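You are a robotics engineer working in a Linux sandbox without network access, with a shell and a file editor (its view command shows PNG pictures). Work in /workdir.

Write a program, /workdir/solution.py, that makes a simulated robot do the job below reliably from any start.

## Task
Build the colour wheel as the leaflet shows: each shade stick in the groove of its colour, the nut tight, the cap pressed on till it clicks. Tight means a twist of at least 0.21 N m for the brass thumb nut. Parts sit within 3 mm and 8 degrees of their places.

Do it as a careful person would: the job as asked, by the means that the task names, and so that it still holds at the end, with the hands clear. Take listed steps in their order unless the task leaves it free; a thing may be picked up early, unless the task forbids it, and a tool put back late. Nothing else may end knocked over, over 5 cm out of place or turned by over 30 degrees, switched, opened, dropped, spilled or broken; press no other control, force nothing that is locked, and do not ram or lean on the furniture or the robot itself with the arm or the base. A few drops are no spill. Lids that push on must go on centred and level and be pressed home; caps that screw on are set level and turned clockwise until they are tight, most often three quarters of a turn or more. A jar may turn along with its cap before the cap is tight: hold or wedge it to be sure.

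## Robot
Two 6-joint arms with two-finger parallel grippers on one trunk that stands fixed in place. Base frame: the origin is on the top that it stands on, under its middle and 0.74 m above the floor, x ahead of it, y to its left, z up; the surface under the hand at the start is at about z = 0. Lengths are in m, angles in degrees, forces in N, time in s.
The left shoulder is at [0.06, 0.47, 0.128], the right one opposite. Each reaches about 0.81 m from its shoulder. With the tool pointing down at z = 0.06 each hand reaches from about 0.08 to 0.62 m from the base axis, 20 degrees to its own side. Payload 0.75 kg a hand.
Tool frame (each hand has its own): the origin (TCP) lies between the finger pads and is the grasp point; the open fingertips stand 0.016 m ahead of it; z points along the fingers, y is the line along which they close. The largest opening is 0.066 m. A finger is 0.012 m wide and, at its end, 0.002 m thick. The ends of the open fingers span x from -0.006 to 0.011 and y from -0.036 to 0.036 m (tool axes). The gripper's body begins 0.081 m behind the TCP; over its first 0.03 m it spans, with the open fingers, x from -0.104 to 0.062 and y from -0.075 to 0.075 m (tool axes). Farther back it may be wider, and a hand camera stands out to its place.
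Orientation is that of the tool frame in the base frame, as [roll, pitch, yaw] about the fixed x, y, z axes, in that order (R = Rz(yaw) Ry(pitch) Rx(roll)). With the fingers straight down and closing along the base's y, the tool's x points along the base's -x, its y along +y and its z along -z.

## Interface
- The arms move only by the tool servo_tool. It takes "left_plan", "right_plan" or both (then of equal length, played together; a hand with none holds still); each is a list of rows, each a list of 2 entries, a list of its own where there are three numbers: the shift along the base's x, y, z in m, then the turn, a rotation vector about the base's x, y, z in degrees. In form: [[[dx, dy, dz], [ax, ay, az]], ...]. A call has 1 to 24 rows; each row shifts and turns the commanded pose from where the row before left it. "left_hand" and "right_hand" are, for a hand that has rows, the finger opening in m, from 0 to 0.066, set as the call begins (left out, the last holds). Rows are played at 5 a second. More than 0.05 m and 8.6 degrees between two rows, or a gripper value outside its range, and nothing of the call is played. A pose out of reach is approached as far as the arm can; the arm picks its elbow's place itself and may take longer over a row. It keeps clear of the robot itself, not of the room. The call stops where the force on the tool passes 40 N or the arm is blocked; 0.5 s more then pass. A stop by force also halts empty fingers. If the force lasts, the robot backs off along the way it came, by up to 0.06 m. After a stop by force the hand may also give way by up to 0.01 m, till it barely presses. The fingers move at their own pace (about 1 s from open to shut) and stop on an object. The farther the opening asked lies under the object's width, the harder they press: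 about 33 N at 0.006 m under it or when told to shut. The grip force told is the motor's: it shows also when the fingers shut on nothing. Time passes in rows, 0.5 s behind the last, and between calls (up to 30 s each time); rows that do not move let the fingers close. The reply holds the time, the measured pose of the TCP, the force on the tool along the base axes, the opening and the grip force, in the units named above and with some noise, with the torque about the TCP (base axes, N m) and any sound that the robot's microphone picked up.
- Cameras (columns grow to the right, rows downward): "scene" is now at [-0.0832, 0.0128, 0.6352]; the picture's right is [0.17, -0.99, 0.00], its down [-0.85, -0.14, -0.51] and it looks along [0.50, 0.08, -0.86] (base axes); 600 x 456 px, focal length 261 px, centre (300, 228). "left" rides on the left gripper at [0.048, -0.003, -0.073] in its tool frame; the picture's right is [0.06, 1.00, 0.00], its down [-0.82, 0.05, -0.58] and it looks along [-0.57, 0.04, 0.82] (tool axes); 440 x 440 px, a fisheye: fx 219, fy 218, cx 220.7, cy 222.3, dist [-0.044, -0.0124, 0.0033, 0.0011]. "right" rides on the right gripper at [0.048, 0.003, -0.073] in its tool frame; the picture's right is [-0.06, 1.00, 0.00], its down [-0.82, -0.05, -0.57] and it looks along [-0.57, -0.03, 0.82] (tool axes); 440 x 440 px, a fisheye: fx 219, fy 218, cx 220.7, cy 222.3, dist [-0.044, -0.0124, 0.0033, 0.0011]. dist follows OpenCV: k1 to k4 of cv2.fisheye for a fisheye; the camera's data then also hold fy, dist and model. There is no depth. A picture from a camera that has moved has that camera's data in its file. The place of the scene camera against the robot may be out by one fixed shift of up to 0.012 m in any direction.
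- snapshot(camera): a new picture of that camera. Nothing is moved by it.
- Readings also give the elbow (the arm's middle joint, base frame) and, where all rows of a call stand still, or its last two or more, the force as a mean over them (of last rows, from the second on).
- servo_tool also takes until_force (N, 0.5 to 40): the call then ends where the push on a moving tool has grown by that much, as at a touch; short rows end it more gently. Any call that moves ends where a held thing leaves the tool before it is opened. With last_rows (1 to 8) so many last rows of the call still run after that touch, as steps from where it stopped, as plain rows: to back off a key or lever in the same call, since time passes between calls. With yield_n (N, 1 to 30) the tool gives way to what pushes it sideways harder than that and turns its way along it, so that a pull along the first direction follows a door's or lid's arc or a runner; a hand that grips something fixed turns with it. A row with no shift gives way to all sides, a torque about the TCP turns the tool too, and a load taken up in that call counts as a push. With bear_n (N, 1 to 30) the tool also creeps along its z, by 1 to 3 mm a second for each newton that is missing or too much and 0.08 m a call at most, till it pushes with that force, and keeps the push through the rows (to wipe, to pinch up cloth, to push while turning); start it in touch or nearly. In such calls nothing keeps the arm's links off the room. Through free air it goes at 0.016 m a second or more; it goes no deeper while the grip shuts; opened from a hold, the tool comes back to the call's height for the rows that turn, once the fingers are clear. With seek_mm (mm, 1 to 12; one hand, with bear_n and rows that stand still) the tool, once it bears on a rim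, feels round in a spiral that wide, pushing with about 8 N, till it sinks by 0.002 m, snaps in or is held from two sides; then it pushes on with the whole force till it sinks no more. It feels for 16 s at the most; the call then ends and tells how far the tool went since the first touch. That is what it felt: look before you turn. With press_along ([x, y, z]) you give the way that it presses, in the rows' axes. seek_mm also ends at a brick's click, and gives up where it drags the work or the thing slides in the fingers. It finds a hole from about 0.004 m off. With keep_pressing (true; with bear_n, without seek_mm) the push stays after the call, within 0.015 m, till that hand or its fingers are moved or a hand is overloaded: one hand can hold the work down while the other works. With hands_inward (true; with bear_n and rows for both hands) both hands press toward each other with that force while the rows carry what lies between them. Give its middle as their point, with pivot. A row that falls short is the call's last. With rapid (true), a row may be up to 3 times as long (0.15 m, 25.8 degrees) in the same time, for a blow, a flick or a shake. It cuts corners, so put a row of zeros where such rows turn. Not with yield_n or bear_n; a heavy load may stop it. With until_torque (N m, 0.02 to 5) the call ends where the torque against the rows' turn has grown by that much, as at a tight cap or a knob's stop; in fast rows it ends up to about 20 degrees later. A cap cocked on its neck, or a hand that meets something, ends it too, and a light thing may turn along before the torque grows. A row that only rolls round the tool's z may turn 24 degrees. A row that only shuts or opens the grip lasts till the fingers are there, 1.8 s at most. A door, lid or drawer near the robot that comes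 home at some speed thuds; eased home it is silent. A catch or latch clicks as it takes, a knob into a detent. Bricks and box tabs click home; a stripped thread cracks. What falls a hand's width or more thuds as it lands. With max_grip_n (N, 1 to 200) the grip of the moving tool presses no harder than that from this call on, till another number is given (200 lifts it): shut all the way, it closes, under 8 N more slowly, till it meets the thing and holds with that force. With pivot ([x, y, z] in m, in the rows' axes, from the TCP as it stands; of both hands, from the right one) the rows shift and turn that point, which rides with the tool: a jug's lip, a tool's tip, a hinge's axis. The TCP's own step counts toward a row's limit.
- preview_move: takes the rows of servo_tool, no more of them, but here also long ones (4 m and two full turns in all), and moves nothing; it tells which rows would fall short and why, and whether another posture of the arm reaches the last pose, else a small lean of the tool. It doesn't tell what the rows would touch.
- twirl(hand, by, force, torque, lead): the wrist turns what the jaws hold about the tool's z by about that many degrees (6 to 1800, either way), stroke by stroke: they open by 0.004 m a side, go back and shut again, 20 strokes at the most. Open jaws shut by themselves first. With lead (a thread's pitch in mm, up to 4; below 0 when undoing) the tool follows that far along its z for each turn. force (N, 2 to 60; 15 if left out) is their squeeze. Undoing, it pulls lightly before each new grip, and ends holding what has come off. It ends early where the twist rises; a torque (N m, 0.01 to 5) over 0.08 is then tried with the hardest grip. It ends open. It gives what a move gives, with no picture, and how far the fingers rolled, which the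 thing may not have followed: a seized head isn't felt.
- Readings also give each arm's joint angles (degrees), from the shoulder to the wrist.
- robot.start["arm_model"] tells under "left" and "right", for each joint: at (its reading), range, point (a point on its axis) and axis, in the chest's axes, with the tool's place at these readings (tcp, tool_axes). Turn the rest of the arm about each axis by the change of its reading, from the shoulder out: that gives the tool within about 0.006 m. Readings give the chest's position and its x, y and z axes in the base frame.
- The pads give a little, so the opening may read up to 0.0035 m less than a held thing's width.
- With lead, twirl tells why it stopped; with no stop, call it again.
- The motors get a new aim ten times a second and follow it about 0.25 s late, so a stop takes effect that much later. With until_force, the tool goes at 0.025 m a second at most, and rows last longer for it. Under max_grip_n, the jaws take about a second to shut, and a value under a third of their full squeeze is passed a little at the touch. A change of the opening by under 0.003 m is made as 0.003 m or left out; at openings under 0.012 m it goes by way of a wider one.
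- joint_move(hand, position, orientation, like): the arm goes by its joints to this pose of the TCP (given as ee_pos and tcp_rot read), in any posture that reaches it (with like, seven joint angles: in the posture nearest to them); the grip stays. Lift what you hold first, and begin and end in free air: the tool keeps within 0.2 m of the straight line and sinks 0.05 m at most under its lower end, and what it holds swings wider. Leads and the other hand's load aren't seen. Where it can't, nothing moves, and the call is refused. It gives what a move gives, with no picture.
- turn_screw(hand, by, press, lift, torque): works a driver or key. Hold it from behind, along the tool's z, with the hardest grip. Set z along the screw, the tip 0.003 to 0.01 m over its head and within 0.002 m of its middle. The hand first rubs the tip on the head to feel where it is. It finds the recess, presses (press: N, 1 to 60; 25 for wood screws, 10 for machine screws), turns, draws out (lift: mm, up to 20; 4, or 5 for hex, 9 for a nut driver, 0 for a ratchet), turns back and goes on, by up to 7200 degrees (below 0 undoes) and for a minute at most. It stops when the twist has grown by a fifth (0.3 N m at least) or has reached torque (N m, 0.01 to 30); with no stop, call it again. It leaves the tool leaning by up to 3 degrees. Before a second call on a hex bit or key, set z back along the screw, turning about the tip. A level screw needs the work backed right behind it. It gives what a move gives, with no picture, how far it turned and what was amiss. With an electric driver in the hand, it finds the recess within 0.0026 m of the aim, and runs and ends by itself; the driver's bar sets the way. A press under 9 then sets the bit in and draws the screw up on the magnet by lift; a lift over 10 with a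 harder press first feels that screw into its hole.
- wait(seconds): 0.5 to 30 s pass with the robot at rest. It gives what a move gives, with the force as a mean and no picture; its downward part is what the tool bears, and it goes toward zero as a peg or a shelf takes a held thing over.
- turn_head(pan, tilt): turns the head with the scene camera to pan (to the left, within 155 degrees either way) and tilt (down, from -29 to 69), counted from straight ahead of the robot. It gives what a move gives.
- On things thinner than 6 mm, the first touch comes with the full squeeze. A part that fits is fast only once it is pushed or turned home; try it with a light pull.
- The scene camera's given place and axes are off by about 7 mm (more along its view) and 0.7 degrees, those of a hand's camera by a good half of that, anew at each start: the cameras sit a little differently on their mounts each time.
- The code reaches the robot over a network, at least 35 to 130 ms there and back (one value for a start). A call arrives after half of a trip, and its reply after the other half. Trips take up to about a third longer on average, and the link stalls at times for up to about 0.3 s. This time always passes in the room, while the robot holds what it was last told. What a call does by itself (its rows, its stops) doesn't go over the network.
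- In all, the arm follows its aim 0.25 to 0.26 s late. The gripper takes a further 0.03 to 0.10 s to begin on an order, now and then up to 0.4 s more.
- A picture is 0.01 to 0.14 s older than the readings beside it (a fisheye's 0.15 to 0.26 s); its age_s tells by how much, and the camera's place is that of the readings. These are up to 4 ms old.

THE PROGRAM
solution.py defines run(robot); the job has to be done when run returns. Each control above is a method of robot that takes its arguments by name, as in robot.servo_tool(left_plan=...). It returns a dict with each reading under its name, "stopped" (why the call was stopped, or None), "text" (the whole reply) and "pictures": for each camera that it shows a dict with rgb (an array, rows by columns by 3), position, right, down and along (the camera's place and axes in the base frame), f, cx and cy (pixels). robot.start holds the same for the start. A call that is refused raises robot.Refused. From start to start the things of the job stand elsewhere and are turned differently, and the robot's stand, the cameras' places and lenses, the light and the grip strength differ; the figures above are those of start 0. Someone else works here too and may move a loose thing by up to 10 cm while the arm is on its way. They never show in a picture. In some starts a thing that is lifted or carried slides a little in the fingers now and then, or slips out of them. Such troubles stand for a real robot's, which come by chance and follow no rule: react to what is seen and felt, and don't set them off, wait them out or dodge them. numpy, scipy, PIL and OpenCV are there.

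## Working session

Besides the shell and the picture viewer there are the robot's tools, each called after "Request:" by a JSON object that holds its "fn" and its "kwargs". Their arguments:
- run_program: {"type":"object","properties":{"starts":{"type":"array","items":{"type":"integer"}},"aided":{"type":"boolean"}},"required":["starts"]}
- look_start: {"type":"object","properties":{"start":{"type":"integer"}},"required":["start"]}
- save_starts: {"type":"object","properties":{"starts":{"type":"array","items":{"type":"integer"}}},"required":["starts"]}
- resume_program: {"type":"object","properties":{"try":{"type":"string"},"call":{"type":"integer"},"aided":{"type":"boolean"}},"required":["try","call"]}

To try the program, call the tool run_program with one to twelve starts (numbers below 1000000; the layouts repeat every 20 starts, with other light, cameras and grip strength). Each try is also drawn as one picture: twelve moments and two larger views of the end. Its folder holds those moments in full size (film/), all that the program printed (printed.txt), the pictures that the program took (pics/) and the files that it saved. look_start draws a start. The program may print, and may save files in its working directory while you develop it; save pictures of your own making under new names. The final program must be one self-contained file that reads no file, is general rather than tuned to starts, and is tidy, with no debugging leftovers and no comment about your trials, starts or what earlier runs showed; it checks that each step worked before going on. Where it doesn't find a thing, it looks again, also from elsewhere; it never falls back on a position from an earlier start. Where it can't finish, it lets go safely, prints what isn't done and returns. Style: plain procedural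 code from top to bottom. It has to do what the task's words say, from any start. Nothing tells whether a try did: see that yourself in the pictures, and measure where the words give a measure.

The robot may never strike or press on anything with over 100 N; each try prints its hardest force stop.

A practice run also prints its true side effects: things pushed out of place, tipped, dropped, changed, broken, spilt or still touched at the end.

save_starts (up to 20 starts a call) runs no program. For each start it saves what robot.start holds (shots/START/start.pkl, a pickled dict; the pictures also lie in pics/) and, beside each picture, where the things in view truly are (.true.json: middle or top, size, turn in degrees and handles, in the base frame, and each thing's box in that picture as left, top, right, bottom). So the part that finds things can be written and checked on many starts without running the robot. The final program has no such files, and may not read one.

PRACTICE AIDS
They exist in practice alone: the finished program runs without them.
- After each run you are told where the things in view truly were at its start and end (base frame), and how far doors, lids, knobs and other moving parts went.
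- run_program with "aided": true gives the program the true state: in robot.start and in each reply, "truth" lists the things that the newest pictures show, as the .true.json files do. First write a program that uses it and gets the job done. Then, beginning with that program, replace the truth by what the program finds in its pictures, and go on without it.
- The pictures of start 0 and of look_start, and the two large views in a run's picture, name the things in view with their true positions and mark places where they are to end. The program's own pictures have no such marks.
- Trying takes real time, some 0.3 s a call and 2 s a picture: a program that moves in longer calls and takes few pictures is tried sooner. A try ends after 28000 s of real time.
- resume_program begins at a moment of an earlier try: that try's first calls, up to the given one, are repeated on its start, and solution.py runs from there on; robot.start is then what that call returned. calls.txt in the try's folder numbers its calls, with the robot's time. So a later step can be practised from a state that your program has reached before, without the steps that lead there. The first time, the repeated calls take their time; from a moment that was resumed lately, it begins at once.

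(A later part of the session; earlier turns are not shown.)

```bash
cd /workdir; cat src/g_way.py src/h_plan.py
```

```text
# ---------------------------------------------------------------- keeping clear

PARTS = list(COLOURS) + list(SHAPES)
MAT_HALF = np.array([0.14, 0.3])
PARK = {"left": frame(tool_axes(0), [0.24, 0.34, 0.23]), "right": frame(tool_axes(0), [0.24, -0.34, 0.23])}


def title(name):
    return name + " stick" * (name in COLOURS)


def seat(name):
    """Where a part belongs, in the wheel's frame."""
    if name in COLOURS:
        return frame(groove_axes(name)) @ frame(None, [PIN_CIRCLE, 0, STICK_THICK])
    if name == "cap":
        return frame(None, UP * (POST_HEIGHT - 0.0085))
    below = list(SHAPES)[:list(SHAPES).index(name)]
    return frame(None, UP * (STICK_THICK + sum(map(height_of, below))))


def floor_at(point):
    """The height of the mat or the table under a point."""
    return MAT_TOP if np.all(np.abs(apply(inverse(WORLD["mat"]), point)[:2]) < MAT_HALF) else 0.0


def outline(name):
    """Points on a part's surface, in its own frame."""
    if name in COLOURS:
        return np.array([[x, y, 0] for x in np.linspace(STICK_BACK, NAIL_END - 0.003, 11) for y in (-0.006, 0.006)] + [[NAIL_END, 0, 0]])
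    rims = np.array(SHAPES[name])
    return np.vstack([ring(r, z, 6 + int(r * 600)) for r, z in np.vstack([rims, (rims[1:] + rims[:-1]) / 2])])


def obstacles(but=None, coming=()):
    """Points on everything that a hand must not touch: wheel, parts in place or coming, loose parts, racks, trunk and leaflet."""
    wheel = [ring(r, 0.003, int(r * 560)) for r in np.arange(0.082, 0.02, -0.012)] + [ring(0.065, -0.03, 30)]
    wheel += [ring(0.0035, z, 4) for z in np.arange(POST_HEIGHT, 0, -0.008)]
    wheel += [apply(seat(name), outline(name)) for name in WORLD["built"] + list(coming) if name != but]
    trunk = [ring(0.045 if z < 0.1 else 0.034, z, 24) for z in np.arange(0.01, 0.35, 0.012)]
    leaflet = [[MAT_HALF[0] + 0.027 + 0.45 * z, y, z] for z in np.arange(0, 0.29, 0.018) for y in np.arange(-0.27, 0.28, 0.018)]
    parts = [apply(pose, outline(name)) for name, pose in WORLD["places"].items() if name != but]
    return np.vstack([apply(WORLD["wheel"], np.vstack(wheel)), apply(WORLD["mat"], leaflet)] + trunk + parts + WORLD["rails"])


def hand_boxes(opening):
    """Boxes round the gripper's body, its two cameras and its fingers, in the tool frame."""
    boxes = [[[-0.039, -0.076, -0.22], [0.032, 0.076, -0.078]], [[0.03, -0.011, -0.096], [0.062, 0.011, -0.074]],
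             [[-0.12, -0.025, -0.145], [-0.06, 0.025, -0.095]]]
    lengths = (0, 0.009, 0.02, 0.032, 0.044, 0.06, 0.094)
    for near, far in zip(lengths, lengths[1:]):
        back, front, thick = max(-0.003 - 0.35 * far, -0.028), min(0.008 + 0.27 * far, 0.032), 0.002 + 0.23 * far if far <= 0.06 else 0.04
        boxes += [[[back, inner, 0.016 - far], [front, inner + thick, 0.016 - near]] for inner in (opening / 2, -opening / 2 - thick)]
    return np.array(boxes)


def clearance(pose, boxes, points):
    """Least distance from the boxes of a hand at this pose to the points."""
    local = apply(inverse(pose), points)
    local = local[np.all((local > boxes[:, 0].min(0) - 0.03) & (local < boxes[:, 1].max(0) + 0.03), 1)][:, None]
    outside = np.maximum(np.maximum(boxes[:, 0] - local, local - boxes[:, 1]), 0)
    return np.sqrt((outside ** 2).sum(2).min(initial=0.03 ** 2))


def raised(hand, pose, height):
    """The pose lifted to a height, and drawn away from the trunk and towards the shoulder as far as need be."""
    lifted = shifted(pose, UP * max(0, height - pose[2, 3]))
    camera = apply(lifted, [-0.09, 0, -0.12]) * [1, 1, 0]
    if height > pose[2, 3]:
        lifted = shifted(lifted, unit(camera) * np.clip(0.1 - np.linalg.norm(camera), 0, 0.02))
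    inward = unit((ARMS[hand]["shoulder"] - pose[:3, 3]) * [1, 1, 0])
    for pull in np.arange(0, 0.09, 0.005):
        if posture(hand, shifted(lifted, pull * inward)) is not None:
            return shifted(lifted, pull * inward)
    return pose


def route(hand, goal, opening):
    """The legs of the lowest clear way to a pose: up, across and down."""
    arm, start, points = ARMS[hand], hand_pose(hand), obstacles()
    boxes = hand_boxes(opening)
    load = outline(arm["load"]) if arm["load"] else np.zeros((1, 3))

    def room(pose):
        return min(clearance(pose, boxes, points), clearance(pose @ arm["held"], np.array([[load.min(0), load.max(0)]]), points) if arm["load"] else 1)

    def margin(q):
        pose = forward(hand, q + arm["offsets"])[0]
        return (room(pose) + 0.001) / min([0.018] + [0.001 + spare + 0.15 * np.linalg.norm(pose[:3, 3] - end) for end, spare in ends])

    ends = [(pose[:3, 3], 0.8 * room(pose)) for pose in (start, goal)]
    near = np.linalg.norm(gap(goal, start) * np.repeat([1, 0.1], 3)) < 0.05
    best = (0.45, None)
    for height in (0.0,) * int(near) + (0.075, 0.105, 0.14, 0.175, 0.21, 0.24):
        up = line(hand, arm["q"], raised(hand, start, height)) if height > start[2, 3] + 0.003 else []
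        for bow in (0, 0.05, -0.05, 0.11, -0.11) if height and not near else (0,):
            across = line(hand, (up or [arm["q"]])[-1], raised(hand, goal, height), bow=bow)
            down = line(hand, across[-1], goal, 0.02) if height > goal[2, 3] else []
            path = np.array([arm["q"]] + up + across + down)
            least = min(map(margin, np.vstack([path[1:], (path[1:] + path[:-1]) / 2])))
            if least >= 1:
                return up, across, down
            best = max(best, (least, (up, across, down)), key=lambda way: way[0])
    if best[1] is None:
        raise Trouble("the %s hand finds no clear way" % hand)
    return best[1]


def park(hand):
    if np.linalg.norm(gap(PARK[hand], hand_pose(hand)) * np.repeat([1, 0.1], 3)) > 0.02:
        travel(hand, PARK[hand])


def travel(hand, goal, opening=None):
    """Takes the hand and its load to a pose; the other hand makes room first."""
    if goal is not PARK[hand]:
        park(HANDS[1 - HANDS.index(hand)])
    legs = [leg for leg in route(hand, goal, max(opening or 0, reading(hand, "gripper_width"))) if leg]
    for leg in legs:
        follow(hand, leg, opening=opening if leg is legs[0] else None, rest=2 * (leg is legs[-1]))


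# ---------------------------------------------------------------- choosing grips

WIDTHS = {"cover": 0.028, "sleeve": 0.022, "washer": 0.022, "nut": 0.029, "cap": 0.0173, **{colour: 0.0124 for colour in COLOURS}}
OPENINGS = {name: width + (0.011 if name == "washer" else 0.015) for name, width in WIDTHS.items()}
# Where a round part is gripped: the height on its axis, and how far the fingertips reach past that point.
GRIP_POINTS = {"cover": (0.016, 0.007), "sleeve": (0.018, 0.008), "washer": (0.001, 0.004), "nut": (0.0095, 0.007), "cap": (0.007, 0.0048)}
TIP = np.array([0.003, 0, 0.016])
NAIL = np.array([0.062, 0, 0])


def strain(hand, pose, name, points, rise=0.02):
    """How awkward a pose is for the hand, by reach and by room; infinite where it will not do."""
    postures = [posture(hand, shifted(pose, UP * z), 2 * DEG) for z in (rise, 0)]
    if postures[0] is None or postures[1] is None:
        return np.inf
    boxes = hand_boxes(OPENINGS[name])
    room, above = (clearance(shifted(pose, UP * z), boxes, points) for z in (0, 0.015))
    lowest = pose[2, 3] + (boxes[:3] * pose[2, :3]).min(1).sum(1).min()
    if room < 0.002 or lowest < MAT_TOP + 0.006:
        return np.inf
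    return max(0, 42 - postures[0][2] / DEG) / 6 + max(0, 0.005 - room) * 400 + max(0, 0.012 - above) * 300


def round_grip(name, heading, lean):
    """The tool's pose in the frame of a round part."""
    height, reach = GRIP_POINTS[name]
    axes = tool_axes(heading, lean)
    return frame(axes, UP * height - axes @ [0.002, 0, TIP[2] - reach])


def grips(name, pose):
    """Ways to take a part that lies at this pose: their cost and the tool's pose in the part's frame."""
    floor = floor_at(pose[:3, 3])
    if name in COLOURS:
        flat = pose[2, 3] < floor + 0.006
        for cost, lean in ((0, 0), (2, 6)) if flat else ((0, 7), (1, 12), (2, 0)):
            axes = tool_axes(0, lean * DEG)
            yield cost, frame(axes, NAIL - UP * (0.002 if flat else 0.0065) - axes @ TIP)
        return
    upright = pose[2, 2] > np.cos(12 * DEG)
    headings = np.arange(0, 360, 15) * DEG if upright else bearing(pose[2]) + np.array([0, np.pi])
    for lean in (0, 10, -10, 20, -20, 30) if upright else range(-80, 81, 5):
        for heading in headings:
            grip = round_grip(name, heading, lean * DEG)
            slant = np.arccos(-(pose @ grip)[2, 2]) / DEG
            lowest = apply(pose @ grip, TIP + [[0.005, 0, 0], [-0.005, 0, 0]])[:, 2].min()
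            across = abs((pose @ grip)[:3, 1] @ WORLD["mat"][:3, 0]) if name == "washer" and pose[2, 3] > floor + 0.004 else 0
            if slant < 56 and across < 0.55:
                yield (lean / 20) ** 2 + (slant / 30) ** 2 + 3 * across, shifted(grip, pose[2, :3] * max(0, floor - 0.0005 - lowest))


def holds(name, grip):
    """Ways to hold a part over its place: their cost and its pose in the wheel's frame as it goes over the pin or post."""
    if name in COLOURS:
        return [((pitch - 2) / 4 + (roll / 5) ** 2, seat(name) @ frame(rotation([0, -pitch * DEG, 0]) @ rotation([roll * DEG, 0, 0])))
                for pitch in (2, 7) for roll in (0, 5, -5, 10, -10, 14, -14)]
    return [(0, frame(turn_z(turn * DEG), UP * (POST_HEIGHT - 0.006))) for turn in range(0, 360, 30)]


def placing(hand, name, grip, points):
    """The easiest way to hold a part over its place with this grip: cost and pose in the wheel's frame."""
    ways = [(np.inf, None)]
    for cost, hold in holds(name, grip):
        goal = WORLD["wheel"] @ hold @ grip
        cost += strain(hand, goal, name, points)
        if name in SHAPES and cost < np.inf:
            cost += 0.2 * abs(posture(hand, goal)[5]) + strain(hand, shifted(goal, UP * (seat(name)[2, 3] - hold[2, 3] + 0.004)), name, points)
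        ways.append((cost, hold))
    return min(ways, key=lambda way: way[0])


def takings(name, pose, points):
    """For each hand and lean the easiest way to take a part: cost, hand and grip, the best first."""
    best = {}
    for hand in HANDS:
        for cost, grip in grips(name, pose):
            cost += strain(hand, pose @ grip, name, points)
            if cost < np.inf:
                cost += 0.2 * abs(posture(hand, pose @ grip)[5]) * (name in SHAPES)
                key = (hand, round(grip[2, 0], 2))
                best[key] = min(best.get(key, (np.inf,)), (cost, hand, grip), key=lambda way: way[0])
    return sorted(best.values(), key=lambda way: way[0])


def plan(name, pose, coming=()):
    """The easiest way for one hand to bring a part to its place: whole cost, cost of placing it, hand and grip."""
    points, best = obstacles(name, coming), (np.inf, np.inf, None, None)
    for cost, hand, grip in takings(name, pose, points):
        if cost < best[0]:
            more = placing(hand, name, grip, points)[0]
            best = min(best, (cost + more, more, hand, grip), key=lambda way: way[0])
    return best


def free_spots(name):
    """Poses on the mat or the table, clear of everything, where a part could be set down; those between the arms first."""
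    points = obstacles(name)
    tree, spots = cKDTree(points[points[:, 2] < 0.08, :2]), []
    offset = frame(None, UP * STICK_THICK - NAIL) if name in COLOURS else np.eye(4)
    for x in np.arange(0.1, 0.42, 0.015):
        for y in np.arange(-0.18, 0.181, 0.02):
            for heading in np.arange(0, 360, 30 if name in COLOURS else 360) * DEG:
                pose = frame(turn_z(heading), [x, y, 0]) @ offset
                body = apply(pose, outline(name))
                floors = {floor_at(corner + spare) for corner in body[::len(body) // 3] for spare in ring(0.022, 0, 4)}
                room = tree.query(body[:, :2])[0].min()
                if len(floors) == 1 and room > 0.018:
                    spots.append((np.hypot(x - 0.16, y) - 3 * min(room, 0.04), shifted(pose, UP * floors.pop())))
    return [spot for _, spot in sorted(spots, key=lambda entry: entry[0])]


def nearer_hand(name):
    place = apply(WORLD["wheel"] @ seat(name), NAIL * (name in COLOURS))
    return min(HANDS, key=lambda hand: np.linalg.norm(place - ARMS[hand]["shoulder"]))


def plan_relay(hand, name, grip):
    """Where to set a part down with this grip so that it is easily brought to its place: whole cost and pose."""
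    points, ways = obstacles(name), []
    for spot in free_spots(name):
        for turn in (0,) if name in COLOURS else np.arange(0, 360, 45) * DEG:
            pose = spot @ frame(turn_z(turn))
            at = shifted(pose @ grip, UP * 0.006)
            cost = strain(hand, at, name, points, 0.06) + 400 * max(0, 0.015 - clearance(at, hand_boxes(0.05), points))
            if cost < 4:
                whole, last, taker, _ = plan(name, pose)
                ways.append((cost + whole, pose))
                if taker == nearer_hand(name) and cost + whole - last < 1:
                    return ways[-1]
                break
        if len(ways) > (150 if name in COLOURS else 8):
            break
    return min(ways, key=lambda way: way[0], default=(np.inf, None))
```

```bash
cd /workdir; cat src/i_find.py src/j_ready.py
```

```text
# ---------------------------------------------------------------- finding things on the table

TABLE = np.array([0.28, 0.0, 0.0])
TABLE_HALF = (0.3, 0.48)
RACK_TOP = 0.02


def spot_mat(picture):
    """The pose of the grey mat's middle."""
    cell = 0.003
    flat, points = plan_view(picture, frame(None, TABLE + UP * 0.004), 0.4, 0.54, cell)
    grey = tint(flat)[..., 1]
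    grey = np.clip(grey, *np.percentile(grey, [35, 80]))
    x, y = np.meshgrid(np.arange(-66, 67) * cell, np.arange(-114, 115) * cell, indexing="ij")
    best = (-np.inf, None)
    for yaw in np.arange(-12, 12.1, 1.0) * DEG:
        depth = np.minimum(MAT_HALF[0] - np.abs(x * np.cos(yaw) + y * np.sin(yaw)), MAT_HALF[1] - np.abs(y * np.cos(yaw) - x * np.sin(yaw)))
        border = np.clip(depth / cell, -1, 1) * (np.abs(depth) < 0.016)
        scores = cv2.filter2D(grey - grey.mean(), -1, (border - border.mean()).astype(np.float32))
        if scores.max() > best[0]:
            best = (scores.max(), frame(turn_z(yaw), points.reshape(-1, 3)[scores.argmax()] * [1, 1, 0]))
    return best[1]


def unexplained(picture, points):
    """Which points are in view and neither hidden by the wheel nor taken up by the robot, the leaflet or the basket."""
    eye, wheel = picture["pose"][:3, 3], WORLD["wheel"][:3, 3]
    sight = eye + (points - eye) * ((eye[2] - wheel[2]) / (eye[2] - points[..., 2:]))
    covered = (np.linalg.norm(sight - wheel, axis=-1) < 0.085) & (points[..., 2] < wheel[2] - 0.01)
    local = apply(inverse(WORLD["mat"]), points)
    beyond = (local[..., 0] > MAT_HALF[0] + 0.035) | ((local[..., 0] > 0.05) & (local[..., 1] < -MAT_HALF[1] - 0.04))
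    for foot, radius in [(ARMS[hand]["shoulder"], 0.15) for hand in HANDS] + [(np.zeros(3), 0.05)]:
        covered |= np.linalg.norm((points - foot)[..., :2], axis=-1) < radius
    return in_view(picture, pixels(picture, points)) & ~covered & ~beyond


def peaks(scores, count, apart):
    """Indices of the highest scores that lie some cells apart."""
    scores, found = scores.copy(), []
    for _ in range(count):
        row, column = np.unravel_index(scores.argmax(), scores.shape)
        found.append((row, column))
        scores[max(0, row - apart):row + apart + 1, max(0, column - apart):column + apart + 1] = -1
    return found


def spot_sticks(picture, colours, height, headings):
    """For each colour the likeliest poses of a stick at this height, with their scores."""
    cell, half = 0.002, 24
    flat, points = plan_view(picture, frame(None, TABLE + UP * height), *TABLE_HALF, cell)
    flat, allowed = tone(flat), unexplained(picture, points)
    fine = np.arange(-2 * half - 0.5, 2 * half + 1) * cell / 2
    x, y = np.meshgrid(fine, fine, indexing="ij")
    scores = np.empty((len(colours), len(headings)) + flat.shape[:2], np.float32)
    for k, heading in enumerate(headings):
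        along, across = x * np.cos(heading) + y * np.sin(heading), y * np.cos(heading) - x * np.sin(heading)
        window = ((np.abs(along) < 0.046) & (np.abs(across) < 0.013))[::2, ::2].astype(np.float32)
        window /= window.sum()
        variance = (cv2.filter2D(flat ** 2, -1, window) - cv2.filter2D(flat, -1, window) ** 2).sum(2)
        for c, colour in enumerate(colours):
            paint = cv2.resize(stick_paint(colour, along + 0.033, across).astype(np.float32), window.shape, interpolation=cv2.INTER_AREA)
            paint = tone(cv2.GaussianBlur(paint, (0, 0), 1.0))
            paint -= np.tensordot(window, paint, 2)
            power = (window[..., None] * paint ** 2).sum()
            product = sum(cv2.filter2D(flat[..., i], -1, window * paint[..., i]) for i in range(3))
            scores[c, k] = product / np.sqrt(power * (np.maximum(variance, 0) + 0.15 * power)) * allowed
    return {colour: [(scores[c, :, i, j].max(), frame(turn_z(headings[scores[c, :, i, j].argmax()]), points[i, j]) @ frame(None, [-0.033, 0, 0]))
                     for i, j in peaks(scores[c].max(0), 6, 10)] for c, colour in enumerate(colours)}


def ring_mean(image, inner, outer, cell):
    """The mean of a plan view over a ring round each cell."""
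    steps = np.arange(-int(outer / cell) - 1, int(outer / cell) + 2) * cell
    radius = np.hypot(*np.meshgrid(steps, steps))
    weights = np.clip((outer - radius) / cell + 0.5, 0, 1) * np.clip((radius - inner) / cell + 0.5 + (inner == 0), 0, 1)
    return cv2.filter2D(image, -1, (weights / weights.sum()).astype(np.float32))


def spot_round(picture, name):
    """The likeliest places of a round part, with their scores, leaving out the places of the other parts."""
    cell = 0.0015
    height = {"cover": 0.006, "sleeve": 0.025, "washer": 0.008, "nut": 0.013, "cap": 0.011}[name]
    flat, points = plan_view(picture, frame(None, TABLE + UP * (height + 0.005)), *TABLE_HALF, cell)
    allowed = unexplained(picture, points)
    on_mat = np.all(np.abs(apply(inverse(WORLD["mat"]), points)[..., :2]) < MAT_HALF - 0.02, 2)
    if (allowed & on_mat).any():
        flat = flat * (np.array([140, 144, 150], np.float32) / np.median(flat[allowed & on_mat] + 1, 0))
    hue, light = tint(flat), np.log(flat.sum(2) + 40)
    if name == "cover":
        dark = np.clip((np.median(light) - light - 0.4) / 0.5, 0, 1) * (np.linalg.norm(hue[..., :2], axis=2) < 0.17)
        scores = ring_mean(dark, 0, 0.04, cell) - 1.5 * ring_mean(dark, 0.049, 0.058, cell)
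    elif name == "nut":
        yellow = np.clip(-hue[..., 1] - 1.5 * np.maximum(0, np.abs(hue[..., 0] - 0.09) - 0.07), 0, 0.4)
        face = ring_mean(light, 0.007, 0.012, cell)
        glint = np.clip(face - ring_mean(light, 0.019, 0.025, cell) - 0.1, 0, 0.3) * (face - ring_mean(light, 0, 0.003, cell) > 0.15)
        scores = 6 * (ring_mean(yellow, 0.005, 0.013, cell) - ring_mean(yellow, 0.019, 0.025, cell)) + 5 * glint
        scores += 1.5 * np.minimum(face - ring_mean(light, 0, 0.003, cell), 0.4)
        scores *= np.clip(ring_mean(yellow, 0.005, 0.013, cell) / 0.08, 0, 1)
    elif name == "washer":
        inside, outside = ring_mean(light, 0.005, 0.01, cell), ring_mean(light, 0.014, 0.019, cell)
        rough = np.sqrt(np.maximum(ring_mean(light ** 2, 0.005, 0.01, cell) - inside ** 2, 0))
        rough += np.sqrt(np.maximum(ring_mean(light ** 2, 0.014, 0.019, cell) - outside ** 2, 0))
        scores = np.abs(inside - outside) / (rough + 0.1) * np.clip(2 - 20 * np.linalg.norm(ring_mean(hue, 0.005, 0.01, cell)[..., :2], axis=2), 0, 1)
    else:
        pink = np.clip((hue[..., 0] - 0.1) / 0.15, 0, 1) * np.clip((0.5 * hue[..., 0] + hue[..., 1] + 0.03) / 0.08, 0, 1) * (hue[..., 1] < 0.15)
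        pink = pink.astype(np.float32)
        scores = ring_mean(pink, 0, 0.016, cell) if name == "sleeve" else ring_mean(pink, 0, 0.007, cell) - 2 * ring_mean(pink, 0.015, 0.021, cell)
    others = [apply(pose, outline(other)) for other, pose in WORLD["places"].items() if other != name] + [np.zeros((1, 3))]
    free = cKDTree(np.vstack(others)[:, :2]).query(points[..., :2], distance_upper_bound=0.02)[0] > 0.011
    scores = scores * (free & allowed) * (np.where(on_mat, 1, 0.4) if name == "washer" else 1)
    return [(scores[cell], frame(None, np.r_[points[cell][:2], floor_at(points[cell])])) for cell in peaks(scores, 4, 15)]


# Views of the wheel: turn from the shoulder's bearing, distance back, height and lean; the last ones are spares.
VIEWS = ((0, 0.11, 0.19, 0), (0, 0.03, 0.19, 25), (-50, 0.11, 0.17, 0), (-65, 0.1, 0.11, 0), (0, 0.1, 0.1, 0), (0, 0.12, 0.11, -15),
         (0, 0.08, 0.11, 25), (60, 0.1, 0.11, 0), (50, 0.07, 0.16, 15), (35, 0.08, 0.11, 25), (35, 0.12, 0.11, -15), (-35, 0.08, 0.11, 25),
         (-35, 0.12, 0.11, -15), (95, 0.1, 0.13, 0), (-95, 0.1, 0.13, 0), (20, 0.05, 0.2, 0))


def look_over():
    """A picture from the head with the hands out of the way, shifted so that it agrees with the hands' view of the wheel."""
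    for hand in HANDS:
        park(hand)
    picture = look("scene")
    picture["pose"] = shifted(picture["pose"], WORLD["shift"])
    return picture


def calibrate_hand(hand):
    """Shows the wheel to a hand's camera from several sides; tells whether it was seen often enough."""
    seen = 0
    for turn, back, height, lean in VIEWS:
        centre = WORLD["wheel"][:3, 3]
        heading = bearing(centre - ARMS[hand]["shoulder"]) + turn * DEG
        goal = frame(tool_axes(heading, lean * DEG), np.r_[centre[:2], height] - back * level(heading))
        if seen < 9 and posture(hand, goal, 2 * DEG) is not None and clearance(goal, hand_boxes(0.066), obstacles()) > 0.02:
            travel(hand, goal)
            if add_view(hand):
                seen += 1
                calibrate()
    return seen >= 4


def taken(name, pose):
    """Whether another part is known to lie where this one is thought to be."""
    middle = apply(pose, outline(name).mean(0))
    others = dict(WORLD["places"], **{other: WORLD["wheel"] @ seat(other) for other in WORLD["built"]})
    return any(np.linalg.norm(apply(at, outline(other).mean(0)) - middle) < 0.016 for other, at in others.items() if other != name)


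def read_rack(hand):
    """Looks down on the sticks on this hand's side of the mat and notes where each colour lies."""
    side = np.sign(ARMS[hand]["shoulder"][1])
    heading = bearing(WORLD["mat"][:3, 0]) + side * 90 * DEG
    travel(hand, frame(tool_axes(heading, -8 * DEG), apply(WORLD["mat"], [0, side * 0.27, 0.14])))
    picture = look(hand)
    missing = [colour for colour in COLOURS if colour not in WORLD["places"]]
    for colour, guesses in spot_sticks(picture, missing, RACK_TOP, [heading]).items():
        for score, guess in guesses:
            likely = score > 0.4 and side * apply(inverse(WORLD["mat"]), guess[:3, 3])[1] > 0.1 and not taken(colour, guess)
            pose = see_stick(picture, colour, guess, 4) if likely else None
            if pose is not None and shows_colour(picture, pose, colour):
                WORLD["places"][colour] = pose
                WORLD["rails"].append(apply(pose, [[x, y, -0.002] for x in (0.001, 0.04) for y in (-0.018, -0.006, 0.006, 0.018)]))
                break


def get_ready():
    """Finds the mat and the wheel, calibrates the hands on the wheel and notes where the parts lie."""
    for hand in HANDS:
        move(hand, PARK[hand])
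        step(hand, PARK[hand])
    picture = look("scene")
    for _ in range(3):
        rough = spot_wheel(picture)[0]
        WORLD.update(mat=spot_mat(picture), wheel=rough, views=[])
        for arm in ARMS.values():
            arm.update(offsets=np.zeros(6), mount=arm["told_mount"])
        seen = all(calibrate_hand(hand) for hand in HANDS)
        picture = look_over()
        if seen and np.linalg.norm(gap(spot_wheel(picture)[0], rough) * np.repeat([1, 0.05], 3)) < 0.012:
            break
    else:
        raise Trouble("the wheel is not seen well")
    WORLD["shift"] = (WORLD["wheel"] - rough)[:3, 3] * [1, 1, 0]
    WORLD["mat"] = shifted(WORLD["mat"], WORLD["shift"])
    picture["pose"] = shifted(picture["pose"], WORLD["shift"])
    for hand in HANDS[::-1]:
        read_rack(hand)
    for name in ("cover", "sleeve", "cap", "nut", "washer"):
        WORLD["places"][name] = spot_round(picture, name)[0][1]
```

```bash
cd /workdir; cat src/k_sticks.py src/l_search.py
```

```text
# ---------------------------------------------------------------- handling parts

# How far above their places the nut and the cap rest before they are turned or pressed home.
LOOSE = {"nut": 0.009, "cap": 0.004}


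def flattened(pose):
    """The pose with its slight tilt left out; a marked tilt is kept."""
    return frame(turn_z(bearing(pose[:3, 0])), pose[:3, 3]) if pose[2, 2] > np.cos(5 * DEG) else pose


def see(picture, name, pose, reach, loose=False):
    """Finds a part near a pose, which may be loose in tilt too; returns None if it is not there."""
    if name in COLOURS:
        return see_stick(picture, name, pose, reach)
    pose, share = see_round(picture, name, pose, reach, *(0.003, 0.04) if loose else ())
    return pose if share > 0.45 else None


def look_at_part(hand, name, reach):
    """Measures a loose part anew from where the hand stands."""
    pose = WORLD["places"].pop(name)
    pose = see(look(hand), name, pose, reach, pose[2, 2] < 0.99)
    if pose is None:
        raise Trouble("the %s is not where it was" % title(name))
    WORLD["places"][name] = flattened(pose)
    return WORLD["places"][name]


def look_at_load(hand, strict=True):
    """Measures how the load sits in the fingers; returns the picture."""
    arm, picture = ARMS[hand], look(hand)
    pose = see(picture, arm["load"], hand_pose(hand) @ arm["held"], 24, True)
    if reading(hand, "gripper_width") < 0.006 or (pose is None and strict):
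        raise Trouble("the %s is not in the fingers as it should be" % title(arm["load"]))
    if pose is not None:
        arm["held"] = inverse(hand_pose(hand)) @ pose
    return picture


def look_at_wheel(picture):
    """The wheel's pose as this close picture shows it."""
    pose, _, count = measure_wheel(picture, 0, (0.002, 0.008))
    if count < 45 or np.linalg.norm(gap(picture["pose"] @ pose, WORLD["wheel"])[:3]) > 0.002:
        other, _, more = measure_wheel(picture, 24, (0.004, 0.02))
        pose, count = (other, more) if more > count else (pose, count)
    if count < 30:
        before, WORLD["wheel"] = WORLD["wheel"], spot_wheel(picture)[0]
        pose, _, count = measure_wheel(picture, 12, (0.004, 0.02))
        WORLD["wheel"] = before
    if count < 30:
        raise Trouble("the wheel is not where it was")
    pose = picture["pose"] @ pose
    shift = gap(pose, WORLD["wheel"])
    if np.linalg.norm(shift[:2]) > 0.003 or abs(shift[5]) > 2 * DEG:
        WORLD["wheel"] = frame(turn_z(shift[5]) @ WORLD["wheel"][:3, :3], WORLD["wheel"][:3, 3] + shift[:3] * [1, 1, 0])
    return pose


def take(hand, name, grip):
    """Picks a part up with this grip."""
    arm = ARMS[hand]
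    travel(hand, shifted(WORLD["places"][name] @ grip, UP * 0.035), OPENINGS[name])
    pose = look_at_part(hand, name, 30)
    step(hand, shifted(pose @ grip, UP * 0.012))
    pose = look_at_part(hand, name, 8)
    lower(hand, pose @ grip)
    width = set_fingers(hand, 0.0, max_grip_n=18)
    if abs(width - WIDTHS[name]) > 0.004:
        raise Trouble("the fingers missed the %s" % title(name))
    arm.update(load=name, held=inverse(hand_pose(hand)) @ WORLD["places"].pop(name))
    move(hand, shifted(hand_pose(hand), UP * 0.016), 0.008)
    look_at_load(hand)


def let_go(hand):
    """Opens the fingers and lifts them clear, and notes where the load was left."""
    arm, name = ARMS[hand], ARMS[hand]["load"]
    WORLD["places"][name] = hand_pose(hand) @ arm["held"]
    arm.update(load=None, held=np.eye(4))
    set_fingers(hand, OPENINGS[name])
    move(hand, raised(hand, hand_pose(hand), hand_pose(hand)[2, 3] + 0.02), 0.01)


def set_down(hand):
    """Sets the load down at a free spot."""
    arm, name = ARMS[hand], ARMS[hand]["load"]
    spot = plan_relay(hand, name, inverse(arm["held"]))[1]
    if spot is None:
        raise Trouble("there is no room to set the %s down" % title(name))
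    travel(hand, shifted(spot @ inverse(arm["held"]), UP * 0.025))
    look_at_load(hand, False)
    goal = spot @ inverse(arm["held"])
    lower(hand, shifted(goal, UP * max(0.001, floor_at(spot[:3, 3]) + 0.001 - apply(goal, TIP)[2])))
    let_go(hand)
    look_at_part(hand, name, 24)


def engage(hand, hold, wheel=None):
    """Lines the load's hole up over the pin or post and lowers it on to it, a little aside if it does not go."""
    arm = ARMS[hand]

    def miss(aside):
        picture = look_at_load(hand)
        goal = shifted((look_at_wheel(picture) if wheel is None else wheel) @ hold, aside)
        error = gap(goal, hand_pose(hand) @ arm["held"])
        return goal @ inverse(arm["held"]), np.linalg.norm(error[:2]), -error[2]

    for offset in ((0, 0), (0, 0), (1, 0), (-1, 0), (0, 1), (0, -1)):
        aside = hand_pose(hand)[:3, :2] @ offset * [0.0013, 0.0013, 0]
        for attempt in range(5):
            goal, off, above = miss(aside)
            if off < 0.0008 + 0.0001 * attempt and above < 0.012:
                break
            settle(hand, shifted(goal, UP * 0.0085))
        lower(hand, shifted(goal, UP * 0.0003))
        _, off, above = miss(np.zeros(3))
        if off < (0.0016 if wheel is None else 0.003) and above < 0.0035:
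            return
        move(hand, shifted(hand_pose(hand), UP * 0.013), 0.007)
    raise Trouble("the %s does not go on" % title(arm["load"]))


def misplacement(picture, name):
    """How far a part lies off its place on the wheel: sideways, upwards, in tilt and in turn; infinite if it is not seen there."""
    place = look_at_wheel(picture) @ seat(name)
    pose = see(picture, name, shifted(place, UP * LOOSE.get(name, 0) / 2), 12 + 1000 * LOOSE.get(name, 0), True)
    if pose is None or (name in SHAPES and not shows_paint(picture, pose, name)):
        return np.full(4, np.inf)
    miss = gap(inverse(place) @ pose, np.eye(4))
    return np.array([np.linalg.norm(miss[:2]), miss[2], np.linalg.norm(miss[3:5]), abs(miss[5]) * (name in COLOURS)])


def in_place(picture, name):
    """Whether a close picture shows a part in its groove or on the post, if not yet turned or pressed home."""
    limits = (0.0018, 0.002, 6 * DEG, 5 * DEG) if name in COLOURS else (0.003, 0.003 + LOOSE.get(name, 0), 8 * DEG, 1)
    return np.all(misplacement(picture, name) < limits)


def leave(hand):
    """Lets go of the load and checks that it is in its place."""
    name = ARMS[hand]["load"]
    let_go(hand)
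    if not in_place(look(hand), name):
        raise Trouble("the %s is not seen in its place" % title(name))


def seat_stick(hand, hold):
    """Lowers the held stick's hole over its pin and leaves it in its groove."""
    travel(hand, shifted(WORLD["wheel"] @ hold @ inverse(ARMS[hand]["held"]), UP * 0.022))
    engage(hand, hold)
    leave(hand)


def put_on_post(hand, hold):
    """Brings the held part's bore over the tip of the post and leads it down, but for the cap, to the parts below."""
    arm, name = ARMS[hand], ARMS[hand]["load"]
    above = shifted(WORLD["wheel"] @ hold @ inverse(arm["held"]), UP * 0.02)
    travel(hand, raised(hand, shifted(above, np.cross(above[:3, 1], UP) * 0.06 * (name == "cover")), 0))
    wheel = look_at_wheel(look_at_load(hand))
    if name == "cover":
        travel(hand, shifted(wheel @ hold @ inverse(arm["held"]), UP * 0.02))
    engage(hand, hold, wheel)
    if name != "cap":
        end = seat(name)[2, 3] + LOOSE.get(name, 0) + (0.0045 if name == "washer" else 0.002)
        for height in np.linspace(hold[2, 3], end, int((hold[2, 3] - end) / 0.02) + 2)[1:]:
            step(hand, wheel @ frame(hold[:3, :3], UP * height) @ inverse(arm["held"]))
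        leave(hand)


def pick(name):
    """Takes a part with a hand that can bring it to its place, by way of the table if it is better changed over."""
    cost, _, hand, grip = plan(name, WORLD["places"][name])
    for first, giver, way in takings(name, WORLD["places"][name], obstacles(name))[:1]:
        if cost > first + 3.5 and cost > first + 3.5 + plan_relay(giver, name, way)[0]:
            take(giver, name, way)
            set_down(giver)
            _, _, hand, grip = plan(name, WORLD["places"][name])
    if hand is None:
        raise Trouble("no hand can bring the %s to its place" % title(name))
    take(hand, name, grip)
    return hand, placing(hand, name, grip, obstacles(name))[1]


# ---------------------------------------------------------------- searching

# Places on the mat, from its middle, that the hands look down on when the head does not see a part.
SURVEY = ((0, 0.17), (0, -0.17), (-0.13, 0.08), (-0.13, -0.08), (0.1, 0.1), (0.1, -0.1), (-0.05, 0.31), (-0.05, -0.31))


def look_down(point, heights, hands=HANDS):
    """A picture of a point from above, by the hand that gets there most easily; None if no hand does."""
    points, views = obstacles(), []
    for hand in hands:
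        for turn in np.arange(-150, 151, 30) * DEG:
            for lean in (0, 20, 35):
                axes = tool_axes(bearing(point - ARMS[hand]["shoulder"]) + turn, lean * DEG)
                for height in heights:
                    view = frame(axes, point + UP * height - (axes @ ARMS[hand]["mount"][:3, 3]) * [1, 1, 0])
                    q = posture(hand, shifted(view, UP * 0.02), 3 * DEG)
                    if q is not None and clearance(view, hand_boxes(0.066), points) > 0.018:
                        views.append((abs(turn) / 2 + 30 * height + lean / 30 + max(0, 1.1 - q[2]) * 3, hand, view))
    if not views:
        return None
    _, hand, view = min(views, key=lambda entry: entry[0])
    travel(hand, view, 0.066)
    return look(hand)


def guesses(picture, name):
    """The poses at which a picture may show a part, the likeliest first."""
    if name in SHAPES:
        return [pose for score, pose in spot_round(picture, name) if score > 0.15]
    found = [entry for height in (MAT_TOP + STICK_THICK, RACK_TOP, WHEEL_TOP + 0.004)
             for entry in spot_sticks(picture, [name], height, np.arange(0, 360, 12) * DEG)[name]]
    return [pose for score, pose in sorted(found, key=lambda entry: -entry[0]) if score > 0.35 and not taken(name, pose)][:6]


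def inspect(name, guess):
    """Looks closely at a place where a part may be, and notes its pose if it is there."""
    picture = look_down(apply(guess, outline(name).mean(0) * [1, 1, 0]), (0.07, 0.11, 0.15))
    if picture is None:
        return False
    if name in COLOURS:
        poses = (see_stick(picture, name, pose, 8) for pose in guesses(picture, name))
        pose = next((pose for pose in poses if pose is not None and shows_colour(picture, pose, name)), None)
    else:
        pose, share = see_round_anyhow(picture, name, guess)
        pose = pose if share > 0.55 and shows_paint(picture, pose, name) else None
    if pose is not None:
        WORLD["places"][name] = flattened(pose)
    return pose is not None


def locate(name):
    """Finds a part where it last was, or else by the head's camera, or else by the hands' cameras."""
    if name in WORLD["places"] and inspect(name, WORLD["places"][name]):
        return
    WORLD["places"].pop(name, None)
    for spot in (None,) + SURVEY:
        picture = look_over() if spot is None else look_down(apply(WORLD["mat"], np.r_[spot, 0]), (0.16, 0.2))
        if picture is not None and any(inspect(name, guess) for guess in guesses(picture, name)[:2]):
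            return
    raise Trouble("the %s is not to be found" % title(name))
```

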